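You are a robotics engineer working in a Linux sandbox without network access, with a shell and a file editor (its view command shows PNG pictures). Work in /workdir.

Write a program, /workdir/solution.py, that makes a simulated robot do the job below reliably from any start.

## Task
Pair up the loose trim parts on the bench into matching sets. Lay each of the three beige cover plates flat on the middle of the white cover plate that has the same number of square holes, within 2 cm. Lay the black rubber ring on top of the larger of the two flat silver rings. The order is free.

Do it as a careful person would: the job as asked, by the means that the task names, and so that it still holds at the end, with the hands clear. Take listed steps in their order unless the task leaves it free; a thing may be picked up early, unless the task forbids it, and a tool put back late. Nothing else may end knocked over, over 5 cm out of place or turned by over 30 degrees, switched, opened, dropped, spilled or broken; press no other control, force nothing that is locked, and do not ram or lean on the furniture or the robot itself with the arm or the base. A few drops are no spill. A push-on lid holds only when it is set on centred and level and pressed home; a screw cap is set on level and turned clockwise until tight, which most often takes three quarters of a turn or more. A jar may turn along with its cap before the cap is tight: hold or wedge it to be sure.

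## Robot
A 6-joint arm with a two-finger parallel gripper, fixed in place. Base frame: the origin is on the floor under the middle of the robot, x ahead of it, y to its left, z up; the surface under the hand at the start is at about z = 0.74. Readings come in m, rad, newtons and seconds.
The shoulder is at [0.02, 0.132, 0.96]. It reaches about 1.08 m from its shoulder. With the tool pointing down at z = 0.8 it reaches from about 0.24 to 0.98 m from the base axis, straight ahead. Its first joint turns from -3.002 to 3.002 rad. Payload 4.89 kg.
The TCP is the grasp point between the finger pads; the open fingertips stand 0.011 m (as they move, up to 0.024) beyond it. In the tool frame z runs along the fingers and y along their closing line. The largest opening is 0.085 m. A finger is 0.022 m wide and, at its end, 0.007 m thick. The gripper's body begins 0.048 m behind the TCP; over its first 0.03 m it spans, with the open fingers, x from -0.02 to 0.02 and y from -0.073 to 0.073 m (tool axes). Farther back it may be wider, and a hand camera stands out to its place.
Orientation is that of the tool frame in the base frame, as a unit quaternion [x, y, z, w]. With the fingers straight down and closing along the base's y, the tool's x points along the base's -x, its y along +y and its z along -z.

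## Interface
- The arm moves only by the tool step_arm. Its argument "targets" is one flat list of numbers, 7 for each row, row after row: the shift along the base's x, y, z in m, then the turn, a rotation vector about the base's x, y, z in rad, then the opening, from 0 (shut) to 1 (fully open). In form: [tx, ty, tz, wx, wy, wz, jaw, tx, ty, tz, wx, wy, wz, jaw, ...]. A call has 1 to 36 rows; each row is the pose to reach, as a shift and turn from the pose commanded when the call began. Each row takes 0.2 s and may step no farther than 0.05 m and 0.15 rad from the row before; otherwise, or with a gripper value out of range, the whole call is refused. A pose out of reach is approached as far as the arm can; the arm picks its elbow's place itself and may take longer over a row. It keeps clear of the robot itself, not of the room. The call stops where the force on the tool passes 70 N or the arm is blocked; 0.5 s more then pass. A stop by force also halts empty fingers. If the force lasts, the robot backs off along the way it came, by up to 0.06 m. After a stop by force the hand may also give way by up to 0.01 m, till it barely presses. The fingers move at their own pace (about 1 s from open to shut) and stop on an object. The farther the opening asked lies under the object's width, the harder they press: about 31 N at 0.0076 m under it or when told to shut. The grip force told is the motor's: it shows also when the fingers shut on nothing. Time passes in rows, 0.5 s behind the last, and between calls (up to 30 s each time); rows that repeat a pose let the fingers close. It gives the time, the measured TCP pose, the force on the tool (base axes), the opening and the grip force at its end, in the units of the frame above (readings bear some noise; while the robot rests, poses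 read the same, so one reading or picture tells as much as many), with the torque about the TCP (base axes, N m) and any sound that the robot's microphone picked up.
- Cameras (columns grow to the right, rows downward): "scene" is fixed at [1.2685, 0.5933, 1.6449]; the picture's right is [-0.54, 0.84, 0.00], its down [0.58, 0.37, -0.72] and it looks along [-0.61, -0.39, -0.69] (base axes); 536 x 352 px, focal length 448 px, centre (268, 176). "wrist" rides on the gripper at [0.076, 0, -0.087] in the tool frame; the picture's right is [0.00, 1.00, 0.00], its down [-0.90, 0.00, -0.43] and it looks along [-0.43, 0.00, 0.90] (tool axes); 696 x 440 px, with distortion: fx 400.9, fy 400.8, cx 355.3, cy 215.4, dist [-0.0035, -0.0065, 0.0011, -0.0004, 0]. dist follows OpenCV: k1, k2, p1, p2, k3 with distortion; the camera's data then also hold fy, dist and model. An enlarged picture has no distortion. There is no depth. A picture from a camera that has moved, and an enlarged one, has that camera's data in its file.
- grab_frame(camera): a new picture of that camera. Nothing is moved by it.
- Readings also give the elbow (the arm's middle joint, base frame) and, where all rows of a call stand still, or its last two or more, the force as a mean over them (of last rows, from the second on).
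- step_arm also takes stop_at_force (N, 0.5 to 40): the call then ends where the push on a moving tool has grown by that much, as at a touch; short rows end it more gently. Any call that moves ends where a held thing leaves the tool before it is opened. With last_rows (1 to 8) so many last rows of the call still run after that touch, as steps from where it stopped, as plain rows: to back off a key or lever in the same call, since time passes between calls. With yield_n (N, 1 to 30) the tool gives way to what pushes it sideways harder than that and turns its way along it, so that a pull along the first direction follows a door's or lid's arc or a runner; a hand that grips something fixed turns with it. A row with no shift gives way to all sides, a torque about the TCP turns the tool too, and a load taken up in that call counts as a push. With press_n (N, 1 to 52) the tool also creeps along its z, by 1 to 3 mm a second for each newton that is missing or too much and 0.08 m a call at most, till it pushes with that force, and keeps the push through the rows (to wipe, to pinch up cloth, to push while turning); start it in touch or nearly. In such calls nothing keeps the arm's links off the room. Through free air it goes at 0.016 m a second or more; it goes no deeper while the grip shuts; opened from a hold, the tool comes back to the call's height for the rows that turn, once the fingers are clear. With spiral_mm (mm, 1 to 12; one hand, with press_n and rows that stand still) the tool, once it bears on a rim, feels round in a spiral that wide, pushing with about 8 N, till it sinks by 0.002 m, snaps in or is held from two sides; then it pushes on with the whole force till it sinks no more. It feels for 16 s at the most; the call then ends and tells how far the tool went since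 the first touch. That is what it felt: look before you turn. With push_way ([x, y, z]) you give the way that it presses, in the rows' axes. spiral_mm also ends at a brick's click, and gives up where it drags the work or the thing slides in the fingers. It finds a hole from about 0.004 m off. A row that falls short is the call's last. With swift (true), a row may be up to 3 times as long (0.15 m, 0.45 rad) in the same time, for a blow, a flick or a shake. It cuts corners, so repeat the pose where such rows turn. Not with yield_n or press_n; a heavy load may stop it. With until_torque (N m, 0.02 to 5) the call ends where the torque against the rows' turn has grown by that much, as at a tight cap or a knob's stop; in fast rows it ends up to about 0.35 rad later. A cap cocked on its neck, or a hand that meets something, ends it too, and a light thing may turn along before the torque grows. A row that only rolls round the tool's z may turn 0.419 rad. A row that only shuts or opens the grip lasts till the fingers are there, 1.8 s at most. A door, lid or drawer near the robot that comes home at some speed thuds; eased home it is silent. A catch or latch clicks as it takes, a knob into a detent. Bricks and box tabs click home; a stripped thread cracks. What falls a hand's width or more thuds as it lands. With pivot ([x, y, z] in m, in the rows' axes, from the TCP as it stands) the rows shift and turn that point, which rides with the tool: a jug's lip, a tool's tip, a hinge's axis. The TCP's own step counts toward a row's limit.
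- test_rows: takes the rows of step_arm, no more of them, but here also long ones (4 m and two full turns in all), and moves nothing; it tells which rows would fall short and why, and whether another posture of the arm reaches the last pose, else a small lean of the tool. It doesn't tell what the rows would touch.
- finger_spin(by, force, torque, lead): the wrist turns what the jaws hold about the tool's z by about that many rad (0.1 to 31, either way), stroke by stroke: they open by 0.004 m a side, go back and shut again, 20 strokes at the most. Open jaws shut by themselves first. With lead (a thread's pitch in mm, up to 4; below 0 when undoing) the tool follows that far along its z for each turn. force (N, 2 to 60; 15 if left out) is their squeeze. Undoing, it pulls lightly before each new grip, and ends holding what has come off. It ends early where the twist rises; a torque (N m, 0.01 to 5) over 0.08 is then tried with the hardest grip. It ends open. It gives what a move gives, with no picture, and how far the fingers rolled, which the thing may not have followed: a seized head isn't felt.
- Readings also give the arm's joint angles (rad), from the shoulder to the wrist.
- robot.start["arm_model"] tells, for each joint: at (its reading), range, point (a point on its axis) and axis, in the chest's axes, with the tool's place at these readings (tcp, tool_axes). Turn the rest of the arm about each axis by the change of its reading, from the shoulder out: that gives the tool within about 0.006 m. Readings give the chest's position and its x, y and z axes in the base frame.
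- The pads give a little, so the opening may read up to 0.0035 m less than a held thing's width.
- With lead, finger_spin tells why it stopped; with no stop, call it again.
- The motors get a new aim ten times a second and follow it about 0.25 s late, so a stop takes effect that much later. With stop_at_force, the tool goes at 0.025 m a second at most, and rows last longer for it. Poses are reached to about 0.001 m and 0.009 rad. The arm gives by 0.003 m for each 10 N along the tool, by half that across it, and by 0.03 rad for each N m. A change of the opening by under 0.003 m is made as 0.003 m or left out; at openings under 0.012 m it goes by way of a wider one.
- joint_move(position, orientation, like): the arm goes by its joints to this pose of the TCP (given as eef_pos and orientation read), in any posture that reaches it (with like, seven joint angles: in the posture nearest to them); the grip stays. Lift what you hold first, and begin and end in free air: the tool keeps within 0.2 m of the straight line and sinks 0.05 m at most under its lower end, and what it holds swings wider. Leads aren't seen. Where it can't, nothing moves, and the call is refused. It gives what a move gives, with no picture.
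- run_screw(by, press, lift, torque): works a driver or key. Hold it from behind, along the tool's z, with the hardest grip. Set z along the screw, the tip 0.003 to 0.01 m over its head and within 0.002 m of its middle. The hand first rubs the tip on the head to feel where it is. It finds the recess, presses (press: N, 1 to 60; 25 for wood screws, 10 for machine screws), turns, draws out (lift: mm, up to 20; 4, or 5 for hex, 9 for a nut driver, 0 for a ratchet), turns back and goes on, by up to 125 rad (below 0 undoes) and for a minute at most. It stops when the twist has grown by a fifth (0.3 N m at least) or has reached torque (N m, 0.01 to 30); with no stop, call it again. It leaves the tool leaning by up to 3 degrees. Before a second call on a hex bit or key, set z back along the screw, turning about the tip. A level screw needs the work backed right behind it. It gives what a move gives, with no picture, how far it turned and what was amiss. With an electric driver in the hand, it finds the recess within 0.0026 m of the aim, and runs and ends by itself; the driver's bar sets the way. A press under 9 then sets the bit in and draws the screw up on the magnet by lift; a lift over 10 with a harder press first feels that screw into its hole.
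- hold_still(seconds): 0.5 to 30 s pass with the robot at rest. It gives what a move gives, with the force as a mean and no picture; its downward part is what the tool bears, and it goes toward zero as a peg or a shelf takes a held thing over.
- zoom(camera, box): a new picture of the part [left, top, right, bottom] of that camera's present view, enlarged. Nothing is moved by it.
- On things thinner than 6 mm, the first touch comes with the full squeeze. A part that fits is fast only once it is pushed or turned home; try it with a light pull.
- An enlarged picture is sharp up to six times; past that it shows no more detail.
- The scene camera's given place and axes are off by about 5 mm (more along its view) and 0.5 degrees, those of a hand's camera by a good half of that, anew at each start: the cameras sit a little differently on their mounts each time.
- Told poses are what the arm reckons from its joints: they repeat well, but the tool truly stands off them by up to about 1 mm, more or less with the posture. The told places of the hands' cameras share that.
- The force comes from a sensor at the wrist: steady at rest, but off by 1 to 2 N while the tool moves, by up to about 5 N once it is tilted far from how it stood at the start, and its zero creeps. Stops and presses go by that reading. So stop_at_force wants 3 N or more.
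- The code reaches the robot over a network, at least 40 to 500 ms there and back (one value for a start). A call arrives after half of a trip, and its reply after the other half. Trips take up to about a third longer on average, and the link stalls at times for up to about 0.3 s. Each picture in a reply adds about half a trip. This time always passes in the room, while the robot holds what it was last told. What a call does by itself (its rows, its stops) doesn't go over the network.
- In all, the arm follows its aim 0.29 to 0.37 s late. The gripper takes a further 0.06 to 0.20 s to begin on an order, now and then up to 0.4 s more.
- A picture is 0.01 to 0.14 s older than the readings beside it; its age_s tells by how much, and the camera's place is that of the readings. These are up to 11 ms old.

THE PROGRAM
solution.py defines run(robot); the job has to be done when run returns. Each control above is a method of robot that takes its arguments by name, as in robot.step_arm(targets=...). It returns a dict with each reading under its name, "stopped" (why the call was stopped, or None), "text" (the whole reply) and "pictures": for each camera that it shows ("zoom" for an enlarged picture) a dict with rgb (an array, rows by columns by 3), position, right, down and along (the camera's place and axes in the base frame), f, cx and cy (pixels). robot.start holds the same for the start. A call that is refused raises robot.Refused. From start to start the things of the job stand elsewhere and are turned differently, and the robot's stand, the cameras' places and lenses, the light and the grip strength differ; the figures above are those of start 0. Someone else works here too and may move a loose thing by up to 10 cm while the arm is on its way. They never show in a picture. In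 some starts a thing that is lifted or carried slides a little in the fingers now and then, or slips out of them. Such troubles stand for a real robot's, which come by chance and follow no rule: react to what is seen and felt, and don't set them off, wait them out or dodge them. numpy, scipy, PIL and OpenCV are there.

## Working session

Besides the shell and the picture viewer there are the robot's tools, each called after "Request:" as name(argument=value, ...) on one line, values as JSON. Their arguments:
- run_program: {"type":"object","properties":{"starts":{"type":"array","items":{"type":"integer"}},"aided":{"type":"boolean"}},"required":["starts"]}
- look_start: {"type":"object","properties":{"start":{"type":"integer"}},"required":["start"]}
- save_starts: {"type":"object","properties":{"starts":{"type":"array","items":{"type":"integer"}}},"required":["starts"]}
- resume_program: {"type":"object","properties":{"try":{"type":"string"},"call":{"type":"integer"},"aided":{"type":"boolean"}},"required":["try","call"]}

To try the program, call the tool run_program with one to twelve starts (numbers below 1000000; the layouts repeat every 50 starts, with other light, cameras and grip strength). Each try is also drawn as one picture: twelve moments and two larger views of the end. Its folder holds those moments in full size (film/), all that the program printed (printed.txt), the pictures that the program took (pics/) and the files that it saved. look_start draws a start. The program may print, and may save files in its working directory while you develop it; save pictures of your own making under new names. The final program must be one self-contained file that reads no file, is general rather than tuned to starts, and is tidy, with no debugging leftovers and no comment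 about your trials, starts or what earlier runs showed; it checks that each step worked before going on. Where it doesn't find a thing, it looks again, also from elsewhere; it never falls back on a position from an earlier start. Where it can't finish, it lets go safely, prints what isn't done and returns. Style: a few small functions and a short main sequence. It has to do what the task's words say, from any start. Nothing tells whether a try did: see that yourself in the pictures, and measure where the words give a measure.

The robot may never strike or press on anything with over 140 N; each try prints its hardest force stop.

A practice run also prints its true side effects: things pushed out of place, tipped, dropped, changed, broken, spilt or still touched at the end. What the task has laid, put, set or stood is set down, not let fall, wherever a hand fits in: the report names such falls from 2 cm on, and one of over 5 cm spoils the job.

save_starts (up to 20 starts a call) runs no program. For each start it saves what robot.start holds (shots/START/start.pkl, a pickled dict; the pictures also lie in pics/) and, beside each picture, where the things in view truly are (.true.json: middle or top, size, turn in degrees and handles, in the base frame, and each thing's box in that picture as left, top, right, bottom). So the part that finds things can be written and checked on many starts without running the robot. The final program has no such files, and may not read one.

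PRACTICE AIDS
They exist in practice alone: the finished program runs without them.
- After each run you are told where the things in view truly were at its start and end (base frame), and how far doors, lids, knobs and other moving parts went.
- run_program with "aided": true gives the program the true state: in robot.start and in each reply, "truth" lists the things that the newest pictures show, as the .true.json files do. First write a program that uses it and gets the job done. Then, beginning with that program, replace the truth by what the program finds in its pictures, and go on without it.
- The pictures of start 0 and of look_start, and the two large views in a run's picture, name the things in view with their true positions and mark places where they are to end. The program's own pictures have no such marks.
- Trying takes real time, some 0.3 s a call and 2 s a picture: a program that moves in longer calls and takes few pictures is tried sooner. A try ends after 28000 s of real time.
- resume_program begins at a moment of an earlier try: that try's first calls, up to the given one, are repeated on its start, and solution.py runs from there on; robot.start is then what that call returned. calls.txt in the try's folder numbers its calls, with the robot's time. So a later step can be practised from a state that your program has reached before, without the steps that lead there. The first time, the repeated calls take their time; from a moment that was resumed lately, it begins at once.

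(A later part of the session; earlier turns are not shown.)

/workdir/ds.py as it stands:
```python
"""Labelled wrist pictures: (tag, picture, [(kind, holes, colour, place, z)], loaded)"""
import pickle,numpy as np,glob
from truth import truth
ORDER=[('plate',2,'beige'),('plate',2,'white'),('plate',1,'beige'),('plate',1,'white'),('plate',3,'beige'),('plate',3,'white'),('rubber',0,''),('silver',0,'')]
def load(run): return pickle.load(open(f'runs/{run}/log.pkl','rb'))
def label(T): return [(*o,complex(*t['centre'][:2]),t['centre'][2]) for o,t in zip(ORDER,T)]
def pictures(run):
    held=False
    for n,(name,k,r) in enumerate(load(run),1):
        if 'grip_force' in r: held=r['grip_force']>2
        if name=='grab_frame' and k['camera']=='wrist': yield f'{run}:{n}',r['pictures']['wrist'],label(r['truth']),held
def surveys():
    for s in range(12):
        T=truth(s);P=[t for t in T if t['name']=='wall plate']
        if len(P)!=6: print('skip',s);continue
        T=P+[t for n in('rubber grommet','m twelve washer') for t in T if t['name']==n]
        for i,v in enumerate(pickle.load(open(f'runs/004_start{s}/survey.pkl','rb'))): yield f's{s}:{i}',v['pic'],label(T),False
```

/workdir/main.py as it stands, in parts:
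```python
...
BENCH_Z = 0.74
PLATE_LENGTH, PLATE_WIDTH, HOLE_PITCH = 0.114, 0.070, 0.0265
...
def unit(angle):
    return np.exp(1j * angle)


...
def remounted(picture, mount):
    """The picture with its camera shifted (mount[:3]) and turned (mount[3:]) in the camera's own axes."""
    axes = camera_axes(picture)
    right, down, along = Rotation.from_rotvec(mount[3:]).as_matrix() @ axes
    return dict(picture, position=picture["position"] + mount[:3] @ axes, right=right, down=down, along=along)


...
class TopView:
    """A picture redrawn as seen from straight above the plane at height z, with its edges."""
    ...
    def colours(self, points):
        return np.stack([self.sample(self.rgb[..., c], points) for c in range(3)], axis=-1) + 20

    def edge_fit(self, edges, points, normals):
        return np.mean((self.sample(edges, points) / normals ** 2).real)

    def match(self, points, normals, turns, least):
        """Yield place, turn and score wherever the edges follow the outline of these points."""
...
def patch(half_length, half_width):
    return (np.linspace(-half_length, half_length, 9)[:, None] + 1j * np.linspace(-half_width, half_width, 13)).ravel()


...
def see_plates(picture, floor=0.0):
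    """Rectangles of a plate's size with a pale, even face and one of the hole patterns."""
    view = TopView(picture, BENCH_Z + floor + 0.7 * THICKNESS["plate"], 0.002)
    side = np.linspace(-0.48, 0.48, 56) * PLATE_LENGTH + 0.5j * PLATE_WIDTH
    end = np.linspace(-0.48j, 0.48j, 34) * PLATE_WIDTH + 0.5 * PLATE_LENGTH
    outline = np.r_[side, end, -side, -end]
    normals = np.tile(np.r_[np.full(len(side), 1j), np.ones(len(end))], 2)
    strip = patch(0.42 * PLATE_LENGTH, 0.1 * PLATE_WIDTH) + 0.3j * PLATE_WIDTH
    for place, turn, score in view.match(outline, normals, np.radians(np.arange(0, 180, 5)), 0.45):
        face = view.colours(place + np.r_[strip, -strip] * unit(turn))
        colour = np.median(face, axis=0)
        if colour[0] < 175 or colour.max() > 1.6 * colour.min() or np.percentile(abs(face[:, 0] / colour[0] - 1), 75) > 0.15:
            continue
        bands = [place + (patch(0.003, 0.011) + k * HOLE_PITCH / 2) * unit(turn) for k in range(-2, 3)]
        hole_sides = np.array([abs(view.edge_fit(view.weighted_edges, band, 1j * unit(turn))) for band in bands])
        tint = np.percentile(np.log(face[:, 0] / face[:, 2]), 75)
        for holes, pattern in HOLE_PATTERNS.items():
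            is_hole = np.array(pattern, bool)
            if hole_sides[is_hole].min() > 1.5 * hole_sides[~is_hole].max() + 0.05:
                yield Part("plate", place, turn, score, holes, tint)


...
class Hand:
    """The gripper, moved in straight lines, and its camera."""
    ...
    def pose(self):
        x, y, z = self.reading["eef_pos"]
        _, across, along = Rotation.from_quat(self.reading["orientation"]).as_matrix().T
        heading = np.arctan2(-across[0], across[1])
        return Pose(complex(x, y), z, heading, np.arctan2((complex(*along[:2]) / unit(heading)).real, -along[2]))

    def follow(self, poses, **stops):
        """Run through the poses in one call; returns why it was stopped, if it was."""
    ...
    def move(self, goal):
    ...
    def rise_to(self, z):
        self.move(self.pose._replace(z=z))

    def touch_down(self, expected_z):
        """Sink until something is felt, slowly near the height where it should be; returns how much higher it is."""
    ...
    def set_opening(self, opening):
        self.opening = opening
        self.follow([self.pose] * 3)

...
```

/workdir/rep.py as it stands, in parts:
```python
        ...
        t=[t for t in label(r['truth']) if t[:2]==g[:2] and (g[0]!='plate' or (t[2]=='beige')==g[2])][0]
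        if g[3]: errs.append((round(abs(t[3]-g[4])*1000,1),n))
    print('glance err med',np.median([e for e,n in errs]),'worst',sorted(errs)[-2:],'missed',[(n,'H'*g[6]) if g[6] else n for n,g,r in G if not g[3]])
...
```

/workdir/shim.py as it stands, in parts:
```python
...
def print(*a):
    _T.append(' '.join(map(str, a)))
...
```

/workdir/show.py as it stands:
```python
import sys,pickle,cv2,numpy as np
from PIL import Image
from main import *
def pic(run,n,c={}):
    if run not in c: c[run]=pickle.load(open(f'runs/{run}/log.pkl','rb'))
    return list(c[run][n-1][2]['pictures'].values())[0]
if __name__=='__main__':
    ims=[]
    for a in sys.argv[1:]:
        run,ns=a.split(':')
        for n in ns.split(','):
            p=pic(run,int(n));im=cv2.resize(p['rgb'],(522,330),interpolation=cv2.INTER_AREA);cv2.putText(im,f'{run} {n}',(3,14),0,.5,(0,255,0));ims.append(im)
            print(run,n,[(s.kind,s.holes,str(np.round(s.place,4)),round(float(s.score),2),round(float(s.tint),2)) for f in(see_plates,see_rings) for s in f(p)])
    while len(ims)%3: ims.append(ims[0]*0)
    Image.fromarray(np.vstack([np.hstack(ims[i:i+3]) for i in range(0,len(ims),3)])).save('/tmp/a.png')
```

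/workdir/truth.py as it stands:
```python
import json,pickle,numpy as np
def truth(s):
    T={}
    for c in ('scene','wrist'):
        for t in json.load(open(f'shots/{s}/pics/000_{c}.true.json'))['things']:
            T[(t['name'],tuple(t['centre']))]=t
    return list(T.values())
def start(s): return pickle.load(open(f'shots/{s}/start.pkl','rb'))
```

Request:
run_program(starts=[0,5,17,6], aided=true)

```text
start 0: the program ran to its end; ended at 782 s after 448 calls; force stops 0; side effects: none; picture: runs/006_start0/film.png
truly, at the start (base frame, m): wall plate middle [0.646, -0.447, 0.743], turned 0.0 degrees; wall plate middle [0.687, 0.146, 0.743], turned -58.0 degrees; wall plate middle [0.647, -0.02, 0.743], turned 10.0 degrees; wall plate middle [0.663, 0.609, 0.743], turned -163.0 degrees; wall plate middle [0.657, 0.403, 0.743], turned -10.0 degrees; wall plate middle [0.869, -0.093, 0.743], turned -153.0 degrees; rubber grommet middle [0.858, 0.135, 0.745], turned 120.0 degrees; m twelve washer middle [0.755, 0.412, 0.741], turned 37.0 degrees; white test lead middle [0.851, 0.374, 0.743]; m six washer middle [0.84, 0.064, 0.741], turned -90.0 degrees; green test lead middle [0.921, 0.374, 0.743]; white lead first plug middle [0.872, 0.498, 0.746], turned 0.0 degrees
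truly, at the end (base frame, m): wall plate middle [0.664, 0.178, 0.749], turned 122.0 degrees; wall plate middle [0.689, 0.143, 0.743], turned -58.0 degrees; wall plate middle [0.663, 0.608, 0.75], turned -163.0 degrees; wall plate middle [0.663, 0.609, 0.743], turned -163.0 degrees; wall plate middle [0.868, -0.091, 0.75], turned -152.0 degrees; wall plate middle [0.869, -0.093, 0.743], turned -153.0 degrees; rubber grommet middle [0.755, 0.41, 0.748], turned 140.0 degrees; m twelve washer middle [0.755, 0.412, 0.741], turned 37.0 degrees
truly, parts that move: insert press handle slides from 0 (shut) to 62 (open) mm: -0 at the start, -0 to -0 on the way, -0 at the end; insert press power switch turns from -24 (shut) to 24 (open) degrees: -24 at the start, -24 to -24 on the way, -24 at the end; cable tester test button slides from 0 (shut) to 3 (open) mm: -0 at the start, -0 to -0 on the way, -0 at the end; white lead second plug latch tab turns from 0 (shut) to 7 (open) degrees: -0 at the start, -0 to -0 on the way, -0 at the end; white lead first plug latch tab turns from 0 (shut) to 7 (open) degrees: -0 at the start, -0 to -0 on the way, -0 at the end; green lead first plug latch tab turns from 0 (shut) to 7 (open) degrees: -0 at the start, -0 to -0 on the way, -0 at the end; green lead second plug latch tab turns from 0 (shut) to 7 (open) degrees: -0 at the start, -0 to -0 on the way, -0 at the end

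start 5: the program ran to its end; ended at 275 s after 140 calls; force stops 0; side effects: none; picture: runs/006_start5/film.png
truly, at the start (base frame, m): wall plate middle [0.839, -0.504, 0.743], turned 0.0 degrees; wall plate middle [0.67, 0.007, 0.743], turned -169.0 degrees; wall plate middle [0.743, -0.13, 0.743], turned 10.0 degrees; wall plate middle [0.699, 0.423, 0.743], turned 58.0 degrees; wall plate middle [0.815, 0.06, 0.743], turned -10.0 degrees; wall plate middle [0.696, -0.328, 0.743], turned -55.0 degrees; rubber grommet middle [0.923, 0.029, 0.744], turned -175.0 degrees; m twelve washer middle [0.668, 0.164, 0.741], turned 68.0 degrees
truly, at the end (base frame, m): wall plate middle [0.671, 0.006, 0.75], turned 12.0 degrees; wall plate middle [0.67, 0.007, 0.743], turned -169.0 degrees; wall plate middle [0.7, 0.424, 0.75], turned 58.0 degrees; wall plate middle [0.699, 0.423, 0.743], turned 58.0 degrees; wall plate middle [0.695, -0.327, 0.75], turned -55.0 degrees; wall plate middle [0.696, -0.328, 0.743], turned -55.0 degrees; rubber grommet middle [0.667, 0.164, 0.748], turned -162.0 degrees; m twelve washer middle [0.668, 0.164, 0.741], turned 68.0 degrees
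truly, parts that move: insert press handle slides from 0 (shut) to 62 (open) mm: -0 at the start, -0 to -0 on the way, -0 at the end; insert press power switch turns from -24 (shut) to 24 (open) degrees: -24 at the start, -24 to -24 on the way, -24 at the end; green lead first plug latch tab turns from 0 (shut) to 7 (open) degrees: -0 at the start, -0 to -0 on the way, -0 at the end

start 17: the program ran to its end; ended at 270 s after 141 calls; force stops 0; side effects: none; picture: runs/006_start17/film.png
truly, at the start (base frame, m): wall plate middle [0.854, -0.43, 0.743], turned 0.0 degrees; wall plate middle [0.805, 0.083, 0.743], turned -94.0 degrees; wall plate middle [0.973, -0.093, 0.743], turned 10.0 degrees; wall plate middle [0.79, 0.638, 0.743], turned 122.0 degrees; wall plate middle [0.994, 0.178, 0.743], turned -10.0 degrees; wall plate middle [0.87, -0.276, 0.743], turned 60.0 degrees; rubber grommet middle [0.93, -0.185, 0.744], turned 82.0 degrees; m twelve washer middle [0.92, 0.114, 0.741], turned 48.0 degrees
truly, at the end (base frame, m): wall plate middle [0.808, 0.086, 0.75], turned 87.0 degrees; wall plate middle [0.805, 0.083, 0.743], turned -94.0 degrees; wall plate middle [0.794, 0.635, 0.75], turned 137.0 degrees; wall plate middle [0.79, 0.638, 0.743], turned 122.0 degrees; wall plate middle [0.874, -0.273, 0.75], turned -119.0 degrees; wall plate middle [0.87, -0.276, 0.743], turned 60.0 degrees; rubber grommet middle [0.92, 0.114, 0.748], turned 101.0 degrees; m twelve washer middle [0.92, 0.114, 0.741], turned 48.0 degrees
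truly, parts that move: insert press handle slides from 0 (shut) to 62 (open) mm: -0 at the start, -0 to -0 on the way, -0 at the end; insert press power switch turns from -24 (shut) to 24 (open) degrees: -24 at the start, -24 to -24 on the way, -24 at the end; white lead first plug latch tab turns from 0 (shut) to 7 (open) degrees: -0 at the start, -0 to -0 on the way, -0 at the end; green lead second plug latch tab turns from 0 (shut) to 7 (open) degrees: -0 at the start, -0 to -0 on the way, -0 at the end; white lead second plug latch tab turns from 0 (shut) to 7 (open) degrees: -0 at the start, -0 to -0 on the way, -0 at the end

start 6: the program ran to its end; ended at 206 s after 92 calls; force stops 0; side effects: none; picture: runs/006_start6/film.png
truly, at the start (base frame, m): wall plate middle [0.426, -0.342, 0.743], turned 0.0 degrees; wall plate middle [0.375, 0.249, 0.743], turned 9.0 degrees; wall plate middle [0.613, 0.105, 0.743], turned 10.0 degrees; wall plate middle [0.432, 0.79, 0.743], turned 164.0 degrees; wall plate middle [0.344, 0.486, 0.743], turned -10.0 degrees; wall plate middle [0.426, -0.175, 0.743], turned -133.0 degrees; rubber grommet middle [0.533, 0.286, 0.745], turned 55.0 degrees; m twelve washer middle [0.792, 0.482, 0.741], turned -105.0 degrees; lithium cell middle [0.618, -0.07, 0.749], turned -83.0 degrees; keystone jack middle [0.616, -0.17, 0.755], turned -98.0 degrees; lithium cell middle [0.662, -0.07, 0.749], turned -88.0 degrees; keystone jack middle [0.617, -0.201, 0.755], turned -107.0 degrees; keystone jack middle [0.668, -0.172, 0.755], turned -108.0 degrees; keystone jack middle [0.621, -0.237, 0.755], turned -114.0 degrees; lithium cell middle [0.706, -0.07, 0.749], turned -93.0 degrees; keystone jack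 middle [0.666, -0.204, 0.755], turned -97.0 degrees
truly, at the end (base frame, m): wall plate middle [0.376, 0.251, 0.75], turned -171.0 degrees; wall plate middle [0.375, 0.249, 0.743], turned 9.0 degrees; wall plate middle [0.433, 0.792, 0.75], turned 164.0 degrees; wall plate middle [0.432, 0.79, 0.743], turned 164.0 degrees; wall plate middle [0.426, -0.173, 0.75], turned -133.0 degrees; wall plate middle [0.426, -0.175, 0.743], turned -133.0 degrees; rubber grommet middle [0.791, 0.48, 0.748], turned 55.0 degrees; m twelve washer middle [0.792, 0.482, 0.741], turned -105.0 degrees; insert press handle middle [0.853, 0.34, 0.957], slid to -0.0 (shut 0.0, open 0.062); insert press power switch middle [0.784, 0.272, 0.795], turned to -24.0 degrees (shut -24.0, open 24.0); m six washer middle [0.655, 0.23, 0.741], turned -90.0 degrees
truly, parts that move: insert press handle slides from 0 (shut) to 62 (open) mm: -0 at the start, -0 to -0 on the way, -0 at the end; insert press power switch turns from -24 (shut) to 24 (open) degrees: -24 at the start, -24 to -24 on the way, -24 at the end; white lead first plug latch tab turns from 0 (shut) to 7 (open) degrees: -0 at the start, -0 to -0 on the way, -0 at the end; green lead second plug latch tab turns from 0 (shut) to 7 (open) degrees: -0 at the start, -0 to -0 on the way, -0 at the end; green lead first plug latch tab turns from 0 (shut) to 7 (open) degrees: -0 at the start, -0 to -0 on the way, -0 at the end; white lead second plug latch tab turns from 0 (shut) to 7 (open) degrees: -0 at the start, -0 to -0 on the way, -0 at the end; label printer print button slides from 0 (shut) to 3 (open) mm: -0 at the start, -0 to -0 on the way, -0 at the end; label printer power switch turns from -24 (shut) to 24 (open) degrees: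 -24 at the start, -24 to -24 on the way, -24 at the end
```

```bash
cd /workdir && python rep.py 006 | cut -c1-260
```

```text
== 006_start0 calls 448 t=782 ['6 [-5.5  0.9 -8.4] [0.25 0.12 0.26] 0.36'] parts 8
     1 x The beige 1-hole plate: the fingers did not get round it.
     1 x The beige 1-hole plate: it slipped out of the fingers.
     3 x The beige 2-hole plate: it slipped out of the fingers.
     18 x The beige 2-hole plate: the fingers did not get round it.
     1 x The beige 3-hole plate: it slipped out of the fingers.
     9 x The beige 2-hole plate: it does not stay in its place.
     1 x Not done: the beige 2-hole plate is not on the white 2-hole plate.
     end mm [1.0, 43.0, 2.2, 2.0] z [0.75, 0.749, 0.75, 0.748] tilt [0, 9, 0, 0] glance err med 2.5 worst [(np.float64(42.9), 301), (np.float64(43.5), 299)] missed [77, 91, 179, 181, 183]
     moved 31 step_arm ('plate', 1, 'beige') (0.647-0.02j) (0.632-0.087j) hand [ 0.65 -0.02  0.8 ] [ 0.65 -0.02  0.76]
== 006_start5 calls 140 t=275 ['6 [0. 0. 0.] [0. 0. 0.] inf', '6 [ 0.6 -2.6  2.3] [-0.25  0.07 -0.31] 0.19'] parts 8
     1 x The beige 2-hole plate: the fingers did not get round it.
     1 x The beige 3-hole plate: put back to look for its target.
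     end mm [1.4, 1.4, 1.4, 1.0] z [0.75, 0.75, 0.75, 0.748] tilt [0, 0, 0, 0] glance err med 1.05 worst [(np.float64(2.6), 139), (np.float64(3.3), 129)] missed [76, 80, (89, 'H'), 101, (110, 'H'), 133]
== 006_start6 calls 92 t=206 ['4 [-1.   0.2 -2.5] [-0.14  0.06 -0.11] 0.12'] parts 8
     end mm [2.2, 2.2, 2.0, 2.2] z [0.75, 0.75, 0.75, 0.748] tilt [0, 0, 0, 0] glance err med 1.55 worst [(np.float64(2.1), 85), (np.float64(2.7), 37)] missed [40]
== 006_start17 calls 141 t=270 ['6 [ 0.2  0.8 -6.8] [ 0.31 -0.12  0.15] inf', '6 [-0.9  1.6 -7.1] [ 0.22 -0.33  0.25] inf', '4 [0. 0. 0.] [0. 0. 0.] inf'] parts 8
     1 x The beige 3-hole plate: put back to look for its target.
     end mm [5.0, 4.2, 5.0, 0.0] z [0.75, 0.75, 0.75, 0.748] tilt [0, 0, 0, 0] glance err med 3.0 worst [(np.float64(4.7), 118), (np.float64(5.2), 57)] missed [79, (88, 'H'), 100, 114, 116]
```

```bash
cd /workdir && grep -v "t=" runs/006_start0/trace.txt | sed -n 10,62p | cut -c1-120; sed -i 's/round(abs(t\[3\]-g\[4\])\*1000,1)/float(round(abs(t[3]-g[4])*1000,1))/' rep.py; grep -n grab runs/006_start17/calls.txt | head -30 | cut -c1-30 | tr '\n' ' '
```

```text
  [29] glance plate1 True (0.6464-0.0209j) 99.9 partner (0.6568+0.6117j)
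  grip lean 0 ahead 0.000 floor 0.0
The beige 1-hole plate: the fingers did not get round it.
  [35] glance plate1 True (0.632-0.0886j) 100.4 partner (0.6568+0.6117j)
  [37] glance plate1 True (0.6318-0.0885j) 100.6 partner (0.6568+0.6117j)
  grip lean 0 ahead -0.030 floor 0.0
The beige 1-hole plate: it slipped out of the fingers.
  [47] glance plate1 True (0.6347-0.0295j) 117.8 partner (0.6568+0.6117j)
  [49] glance plate1 True (0.6347-0.0296j) 117.6 partner (0.6568+0.6117j)
  grip lean 0 ahead -0.030 floor 0.0
  [57] glance plate1 True (0.6631+0.6082j) 106.8 partner (0.5743+0.5559j)
  [62] glance plate1 True (0.6644+0.6061j) 106.9 partner (0.6631+0.6082j)
  [65] glance plate2 True (0.6454-0.4479j) 90.0 partner (0.6843+0.1501j)
  grip lean 0 ahead 0.000 floor 0.0
The beige 2-hole plate: it slipped out of the fingers.
  [75] glance plate2 True (0.6408-0.2315j) 128.5 partner (0.6843+0.1501j)
  [77] glance plate2 False (0.6408-0.2315j) 128.5 partner (0.6843+0.1501j)
  [79] glance plate2 True (0.641-0.2315j) 128.4 partner (0.6843+0.1501j)
  grip lean 0 ahead 0.000 floor 0.0
The beige 2-hole plate: it slipped out of the fingers.
  [89] glance plate2 True (0.6411-0.2125j) 132.0 partner (0.6843+0.1501j)
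  [91] glance plate2 False (0.6411-0.2125j) 132.0 partner (0.6843+0.1501j)
  [93] glance plate2 True (0.6412-0.2138j) 132.0 partner (0.6843+0.1501j)
  grip lean 0 ahead 0.000 floor 0.0
  [100] glance plate2 True (0.6872+0.1446j) 32.6 partner (0.6335+0.2307j)
The beige 2-hole plate: it slipped out of the fingers.
  [105] glance plate2 True (0.6664+0.1743j) 33.8 partner (0.6872+0.1446j)
  [107] glance plate2 True (0.6653+0.1729j) 33.3 partner (0.6872+0.1446j)
  grip lean 0 ahead 0.000 floor 0.0
The beige 2-hole plate: the fingers did not get round it.
  [113] glance plate2 True (0.667+0.1746j) 33.7 partner (0.6872+0.1446j)
  [115] glance plate2 True (0.6871+0.1424j) 31.7 partner (0.6872+0.1446j)
  [117] glance plate2 True (0.6874+0.1439j) 32.3 partner (0.6872+0.1446j)
  grip lean 0 ahead -0.030 floor 0.0065
The beige 2-hole plate: the fingers did not get round it.
  [123] glance plate2 True (0.6639+0.1733j) 33.8 partner (0.6872+0.1446j)
  [125] glance plate2 True (0.6674+0.1738j) 33.3 partner (0.6872+0.1446j)
  grip lean 0 ahead 0.030 floor 0.0
The beige 2-hole plate: the fingers did not get round it.
  [131] glance plate2 True (0.6687+0.1738j) 33.2 partner (0.6872+0.1446j)
  [133] glance plate2 True (0.6654+0.1726j) 34.7 partner (0.6872+0.1446j)
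  grip lean 0 ahead 0.000 floor 0.0
The beige 2-hole plate: the fingers did not get round it.
  [139] glance plate2 True (0.666+0.1748j) 33.4 partner (0.6872+0.1446j)
  [141] glance plate2 True (0.6882+0.1419j) 31.0 partner (0.6872+0.1446j)
  [143] glance plate2 True (0.6881+0.1428j) 31.9 partner (0.6872+0.1446j)
  grip lean 0 ahead -0.030 floor 0.0065
The beige 2-hole plate: the fingers did not get round it.
  [149] glance plate2 True (0.6648+0.1733j) 33.6 partner (0.6872+0.1446j)
  [151] glance plate2 True (0.6687+0.1748j) 33.3 partner (0.6872+0.1446j)
  grip lean 0 ahead 0.030 floor 0.0
The beige 2-hole plate: the fingers did not get round it.
  [157] glance plate2 True (0.6679+0.1747j) 33.1 partner (0.6872+0.1446j)
2:2 1.9 s grab_frame 4:4 7.3 s grab_frame 6:6 10.3 s grab_frame 8:8 13.7 s grab_frame 10:10 17.2 s grab_frame 12:12 20.2 s grab_frame 14:14 25.3 s grab_frame 16:16 31.2 s grab_frame 18:18 33.4 s grab_frame 20:20 36.7 s grab_frame 22:22 38.9 s grab_frame 24:24 42.3 s grab_frame 26:26 44.4 s grab_frame 29:29 55.5 s grab_frame 31:31 57.7 s grab_frame 33:33 61.1 s grab_frame 35:35 63.2 s grab_frame 37:37 66.6 s grab_frame 39:39 68.8 s grab_frame 42:42 79.7 s grab_frame 44:44 83.1 s grab_frame 46:46 85.2 s grab_frame 48:48 88.6 s grab_frame 50:50 94.2 s grab_frame 57:57 109.2 s grab_frame 62:62 117.6 s grab_frame 65:65 125.6 s grab_frame 72:72 139.4 s grab_frame 77:77 146.9 s grab_frame 79:79 150.7 s grab_frame 
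```

```bash
cd /workdir && python show.py 006_start0:77,107,115 006_start17:16,18,20,22,24,26,79,88,100 | cut -c1-200
```

```text
006_start0 77 [('plate', 2, '(0.6457-0.2276j)', 0.65, 0.26)]
006_start0 107 [('plate', 2, '(0.6627+0.1784j)', 0.59, 0.25)]
006_start0 115 [('plate', 2, '(0.6623+0.1773j)', 0.57, 0.21)]
006_start17 16 [('plate', 2, '(0.8059+0.0838j)', 0.93, 0.0), ('plate', 2, '(0.8059+0.0838j)', 0.93, 0.0), ('plate', 3, '(0.8672-0.2676j)', 0.92, 0.01), ('plate', 1, '(0.9702-0.0897j)', 0.82, 0.25), ('
006_start17 18 [('plate', 2, '(0.8027+0.0829j)', 0.78, 0.05)]
006_start17 20 [('plate', 2, '(0.8059+0.0784j)', 0.65, 0.0), ('rubber', 0, '(0.9264-0.1829j)', 0.71, 0.0)]
006_start17 22 [('plate', 2, '(0.8045+0.085j)', 0.66, 0.07), ('silver', 0, '(0.9154+0.1143j)', 0.97, 0.0)]
006_start17 24 [('plate', 2, '(0.8035+0.0808j)', 0.8, 0.0)]
006_start17 26 [('plate', 2, '(0.8078+0.0815j)', 0.93, 0.0), ('plate', 2, '(0.9904+0.1542j)', 0.46, 0.21), ('plate', 2, '(0.9962+0.1959j)', 0.44, 0.19), ('silver', 0, '(0.921+0.1118j)', 0.98, 0.0)]
006_start17 79 []
006_start17 88 [('plate', 1, '(0.938-0.2029j)', 0.54, 0.34)]
006_start17 100 []
```

View /tmp/a.png

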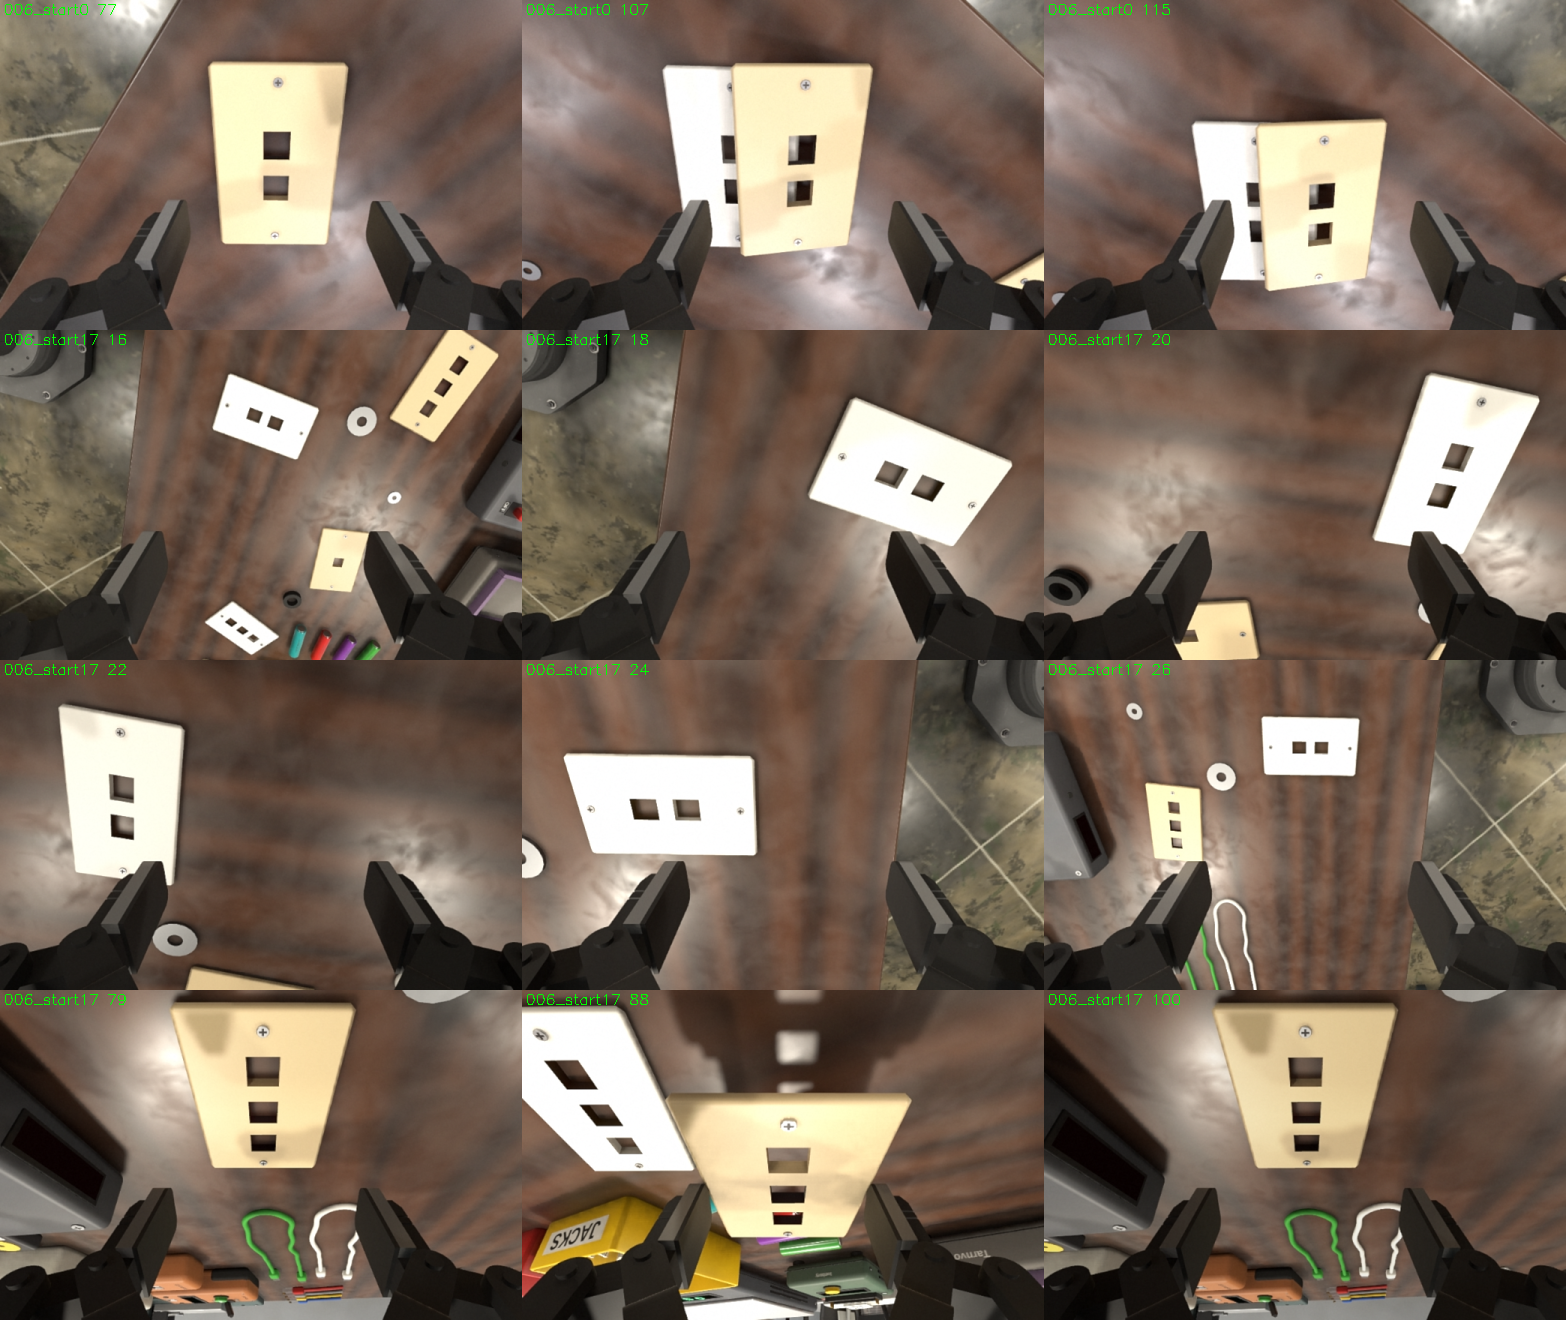

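```bash
cd /workdir && cat > /tmp/d1.py <<'E'
import sys;sys.path.insert(0,'/workdir')
from ds import *
from main import *
from PIL import Image
np.set_printoptions(precision=2,suppress=True,linewidth=200)
side = np.linspace(-0.48, 0.48, 56) * PLATE_LENGTH + 0.5j * PLATE_WIDTH
end = np.linspace(-0.48j, 0.48j, 34) * PLATE_WIDTH + 0.5 * PLATE_LENGTH
outline = np.r_[side, end, -side, -end]
normals = np.tile(np.r_[np.full(len(side), 1j), np.ones(len(end))], 2)
ims=[]
for run,ns,m in (('006_start0',(77,91,107),None),('006_start17',(20,22,79,88),np.r_[.0002,.0008,-.0068,np.radians([.31,-.12,.15])]),('006_start5',(76,80,89,101,110,133),None),('006_start6',(40,),None)):
    L=load(run)
    for n in ns:
        k,r=L[n-1][1:];p=remounted(r['pictures']['wrist'],k['mount'] if m is None else m)
        g=k.get('glance',('plate',2,False,0,0,0));i=[j for j,o in enumerate(ORDER) if o==('plate',g[1],'beige' if g[2] else 'white')][0]
        t=r['truth'][i];c=complex(*t['centre'][:2]);turn=np.radians(t['yaw']+90)
        view=TopView(p,BENCH_Z+g[5]+.7*.0065,.002)
        M=[(round(abs(pl-c)*1000,1),round(float(s),2)) for pl,tu,s in view.match(outline,normals,np.radians(np.arange(0,180,5)),.35) if abs(pl-c)<.03]
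        bands = [c + (patch(0.003, 0.011) + k * HOLE_PITCH / 2) * unit(turn) for k in range(-2, 3)]
        print(run,n,g[1:3],M,np.array([view.edge_fit(view.weighted_edges, band, 1j * unit(turn)) for band in bands]))
        G=(np.arange(-75,75,.5)[:,None]+1j*np.arange(-55,55,.5))*.001*unit(turn)+c
        im=np.ascontiguousarray((TopView(p,BENCH_Z+g[5]+.7*.0065,.0005).colours(G)-20).clip(0,255).astype(np.uint8));cv2.rectangle(im,(40,36),(180,264),(0,255,0));cv2.putText(im,f'{run[4:]} {n}',(0,12),0,.45,(0,255,0));ims.append(im)
while len(ims)%7: ims.append(ims[0]*0)
Image.fromarray(np.vstack([np.hstack(ims[i:i+7]) for i in range(0,len(ims),7)])).save('/tmp/a.png')
E
python /tmp/d1.py | sed 's/np.float64//g'
```

```text
006_start0 77 (2, np.True_) [((0.8), 0.88)] [-0.54  0.77 -0.44  1.26 -0.24]
006_start0 91 (2, np.True_) [((1.6), 0.89)] [-0.61  0.65 -0.57  1.09 -0.19]
006_start0 107 (2, np.True_) [((29.8), 0.35), ((2.5), 0.65)] [-0.68  1.35 -0.66  1.82 -0.09]
006_start17 20 (2, False) [((1.1), 0.78)] [-0.24  1.25 -0.39  1.4  -0.48]
006_start17 22 (2, False) [((0.1), 0.79)] [-0.18  1.13 -0.4   0.96 -0.67]
006_start17 79 (3, np.True_) [((25.9), 0.36), ((2.2), 0.8), ((19.6), 0.41)] [ 0.86 -0.38  1.18 -0.51  1.33]
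006_start17 88 (3, np.False_) [((0.5), 0.65)] [ 1.03 -0.55  1.61 -0.58  1.9 ]
006_start5 76 (2, np.True_) [((3.7), 0.82)] [-0.31  1.4  -0.52  1.06 -0.4 ]
006_start5 80 (3, np.True_) [((0.2), 0.89), ((26.7), 0.35)] [ 1.42 -0.46  1.21 -0.7   0.71]
006_start5 89 (3, np.False_) [((0.1), 0.69)] [ 0.94 -0.34  1.52 -0.63  1.37]
006_start5 101 (3, np.True_) [((27.1), 0.33), ((18.7), 0.46), ((0.6), 0.89), ((26.0), 0.34)] [ 1.41 -0.44  1.16 -0.63  0.67]
006_start5 110 (3, np.False_) [((20.0), 0.4), ((0.4), 0.65)] [ 0.91 -0.34  1.58 -0.61  1.41]
006_start5 133 (2, np.True_) [((3.5), 0.84)] [-0.22  1.27 -0.52  1.11 -0.44]
006_start6 40 (2, np.True_) [((1.4), 0.9)] [-0.26  1.24 -0.62  1.54 -0.43]
```

View /tmp/a.png

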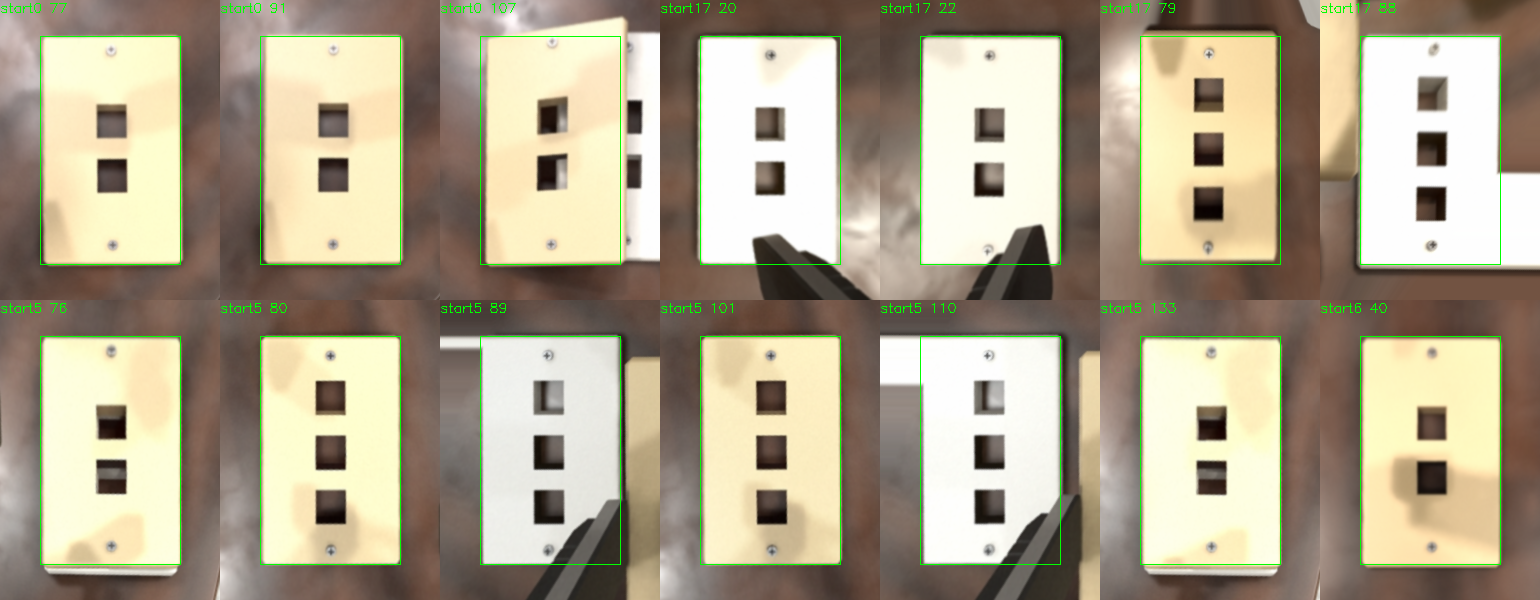

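```bash
cd /workdir && python - <<'E'
s=open('main.py').read()
s=s.replace("hole_sides = np.array([abs(view.edge_fit(view.weighted_edges, band, 1j * unit(turn))) for band in bands])","hole_sides = np.maximum([view.edge_fit(view.weighted_edges, band, 1j * unit(turn)) for band in bands], 0)")
s=s.replace("> 1.5 * hole_sides[~is_hole].max() + 0.05","> 2 * hole_sides[~is_hole].max() + 0.05")
open('main.py','w').write(s)
E
cat main.py > solution.py; cat >> solution.py <<'E'

def run(robot):
    hand = Hand(robot)
    def say(tag):
        T = robot.grab_frame(camera="wrist")["truth"]
        print(tag, hand.reading["eef_pos"], hand.reading["force"], hand.reading["stopped"], [(t["centre"], t["yaw"], t["tilt"]) for t in T[:2]])
        return complex(*T[0]["centre"][:2]), complex(*T[1]["centre"][:2])
    hand.reading = robot.hold_still(seconds=0.5)
    b, w = say("start")
    hand.opening = 0.0
    for way, force in (((b - w) / abs(b - w), 6), (1 + 0j, 4)):
        hand.move(hand.pose._replace(place=b, z=0.81))
        hand.set_opening(0.0)
        print(hand.touch_down(BENCH_Z + 0.0065 + 0.0235)); say("down")
        p = hand.pose
        hand.follow([p._replace(place=p.place + d * way) for d in np.linspace(0, 0.06, 13)], press_n=force)
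        say("dragged")
        hand.rise_to(0.81)
        b, w = say("up")
E
sed -n 104,109p runs/006_start0/calls.txt | cut -c1-100
```

```text
104 195.7 s step_arm
105 195.8 s grab_frame
106 199.7 s step_arm
107 199.8 s grab_frame
108 201.1 s step_arm
109 204.2 s step_arm
```

Request:
resume_program(try="006_start0", call=106, aided=true)

```text
start 0: the program ran to its end; ended at 222 s after 18 calls; force stops 0; side effects: none; picture: runs/007_start0/film.png
truly, at the start (base frame, m): wall plate middle [0.646, -0.447, 0.743], turned 0.0 degrees; wall plate middle [0.687, 0.146, 0.743], turned -58.0 degrees; wall plate middle [0.647, -0.02, 0.743], turned 10.0 degrees; wall plate middle [0.663, 0.609, 0.743], turned -163.0 degrees; wall plate middle [0.657, 0.403, 0.743], turned -10.0 degrees; wall plate middle [0.869, -0.093, 0.743], turned -153.0 degrees; rubber grommet middle [0.858, 0.135, 0.745], turned 120.0 degrees; m twelve washer middle [0.755, 0.412, 0.741], turned 37.0 degrees; white test lead middle [0.851, 0.374, 0.743]; m six washer middle [0.84, 0.064, 0.741], turned -90.0 degrees; green test lead middle [0.921, 0.374, 0.743]; white lead first plug middle [0.872, 0.498, 0.746], turned 0.0 degrees
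truly, at the end (base frame, m): wall plate middle [0.696, 0.21, 0.743], turned 123.0 degrees; wall plate middle [0.701, 0.13, 0.743], turned -57.0 degrees; wall plate middle [0.663, 0.608, 0.75], turned -163.0 degrees; wall plate middle [0.663, 0.609, 0.743], turned -163.0 degrees; wall plate middle [0.657, 0.403, 0.743], turned -10.0 degrees; wall plate middle [0.869, -0.093, 0.743], turned -153.0 degrees; rubber grommet middle [0.858, 0.135, 0.745], turned 120.0 degrees; m twelve washer middle [0.755, 0.412, 0.741], turned 37.0 degrees; m six washer middle [0.84, 0.064, 0.741], turned -90.0 degrees; white test lead middle [0.851, 0.374, 0.743]; green test lead middle [0.921, 0.374, 0.743]; insert press power switch middle [1.034, 0.022, 0.795], turned to -24.0 degrees (shut -24.0, open 24.0); insert press middle [1.11, 0.09, 0.885], turned -90.0 degrees; insert press handle middle [1.103, 0.09, 0.957], slid to -0.0 (shut 0.0, open 0.062)
truly, parts that move: insert press handle slides from 0 (shut) to 62 (open) mm: -0 at the start, -0 to -0 on the way, -0 at the end; insert press power switch turns from -24 (shut) to 24 (open) degrees: -24 at the start, -24 to -24 on the way, -24 at the end
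start [0.6663, 0.174, 0.8046] [0.0, 0.5, 0.0] None [([0.664, 0.175, 0.75], 123.0, 10), ([0.687, 0.146, 0.743], -58.0, 0)]
0.006800000000000139
down [0.6645, 0.1749, 0.7768] [0.2, -0.2, 1.0] stopped in row 10: the force on the tool changed by as much as was asked; the commanded pose now lies on the row's line, as far along as the tool got [([0.664, 0.175, 0.75], 123.0, 2), ([0.687, 0.146, 0.743], -58.0, 0)]
dragged [0.6283, 0.221, 0.77] [1.2, -1.9, 8.7] None [([0.637, 0.21, 0.743], 123.0, 0), ([0.687, 0.146, 0.743], -58.0, 0)]
up [0.6271, 0.2216, 0.8065] [-0.6, -0.2, -0.4] None [([0.637, 0.21, 0.743], 123.0, 0), ([0.687, 0.146, 0.743], -58.0, 0)]
0.00010000000000010001
down [0.6369, 0.21, 0.7701] [0.1, -0.1, 0.5] stopped in row 14: the force on the tool changed by as much as was asked; the commanded pose now lies on the row's line, as far along as the tool got [([0.637, 0.21, 0.743], 123.0, 0), ([0.687, 0.146, 0.743], -58.0, 0)]
dragged [0.697, 0.2101, 0.7699] [-2.4, 0.7, 5.4] None [([0.696, 0.21, 0.743], 123.0, 0), ([0.701, 0.13, 0.743], -57.0, 0)]
up [0.6973, 0.2103, 0.8087] [-0.4, 0.0, -0.5] None [([0.696, 0.21, 0.743], 123.0, 0), ([0.701, 0.13, 0.743], -57.0, 0)]
```

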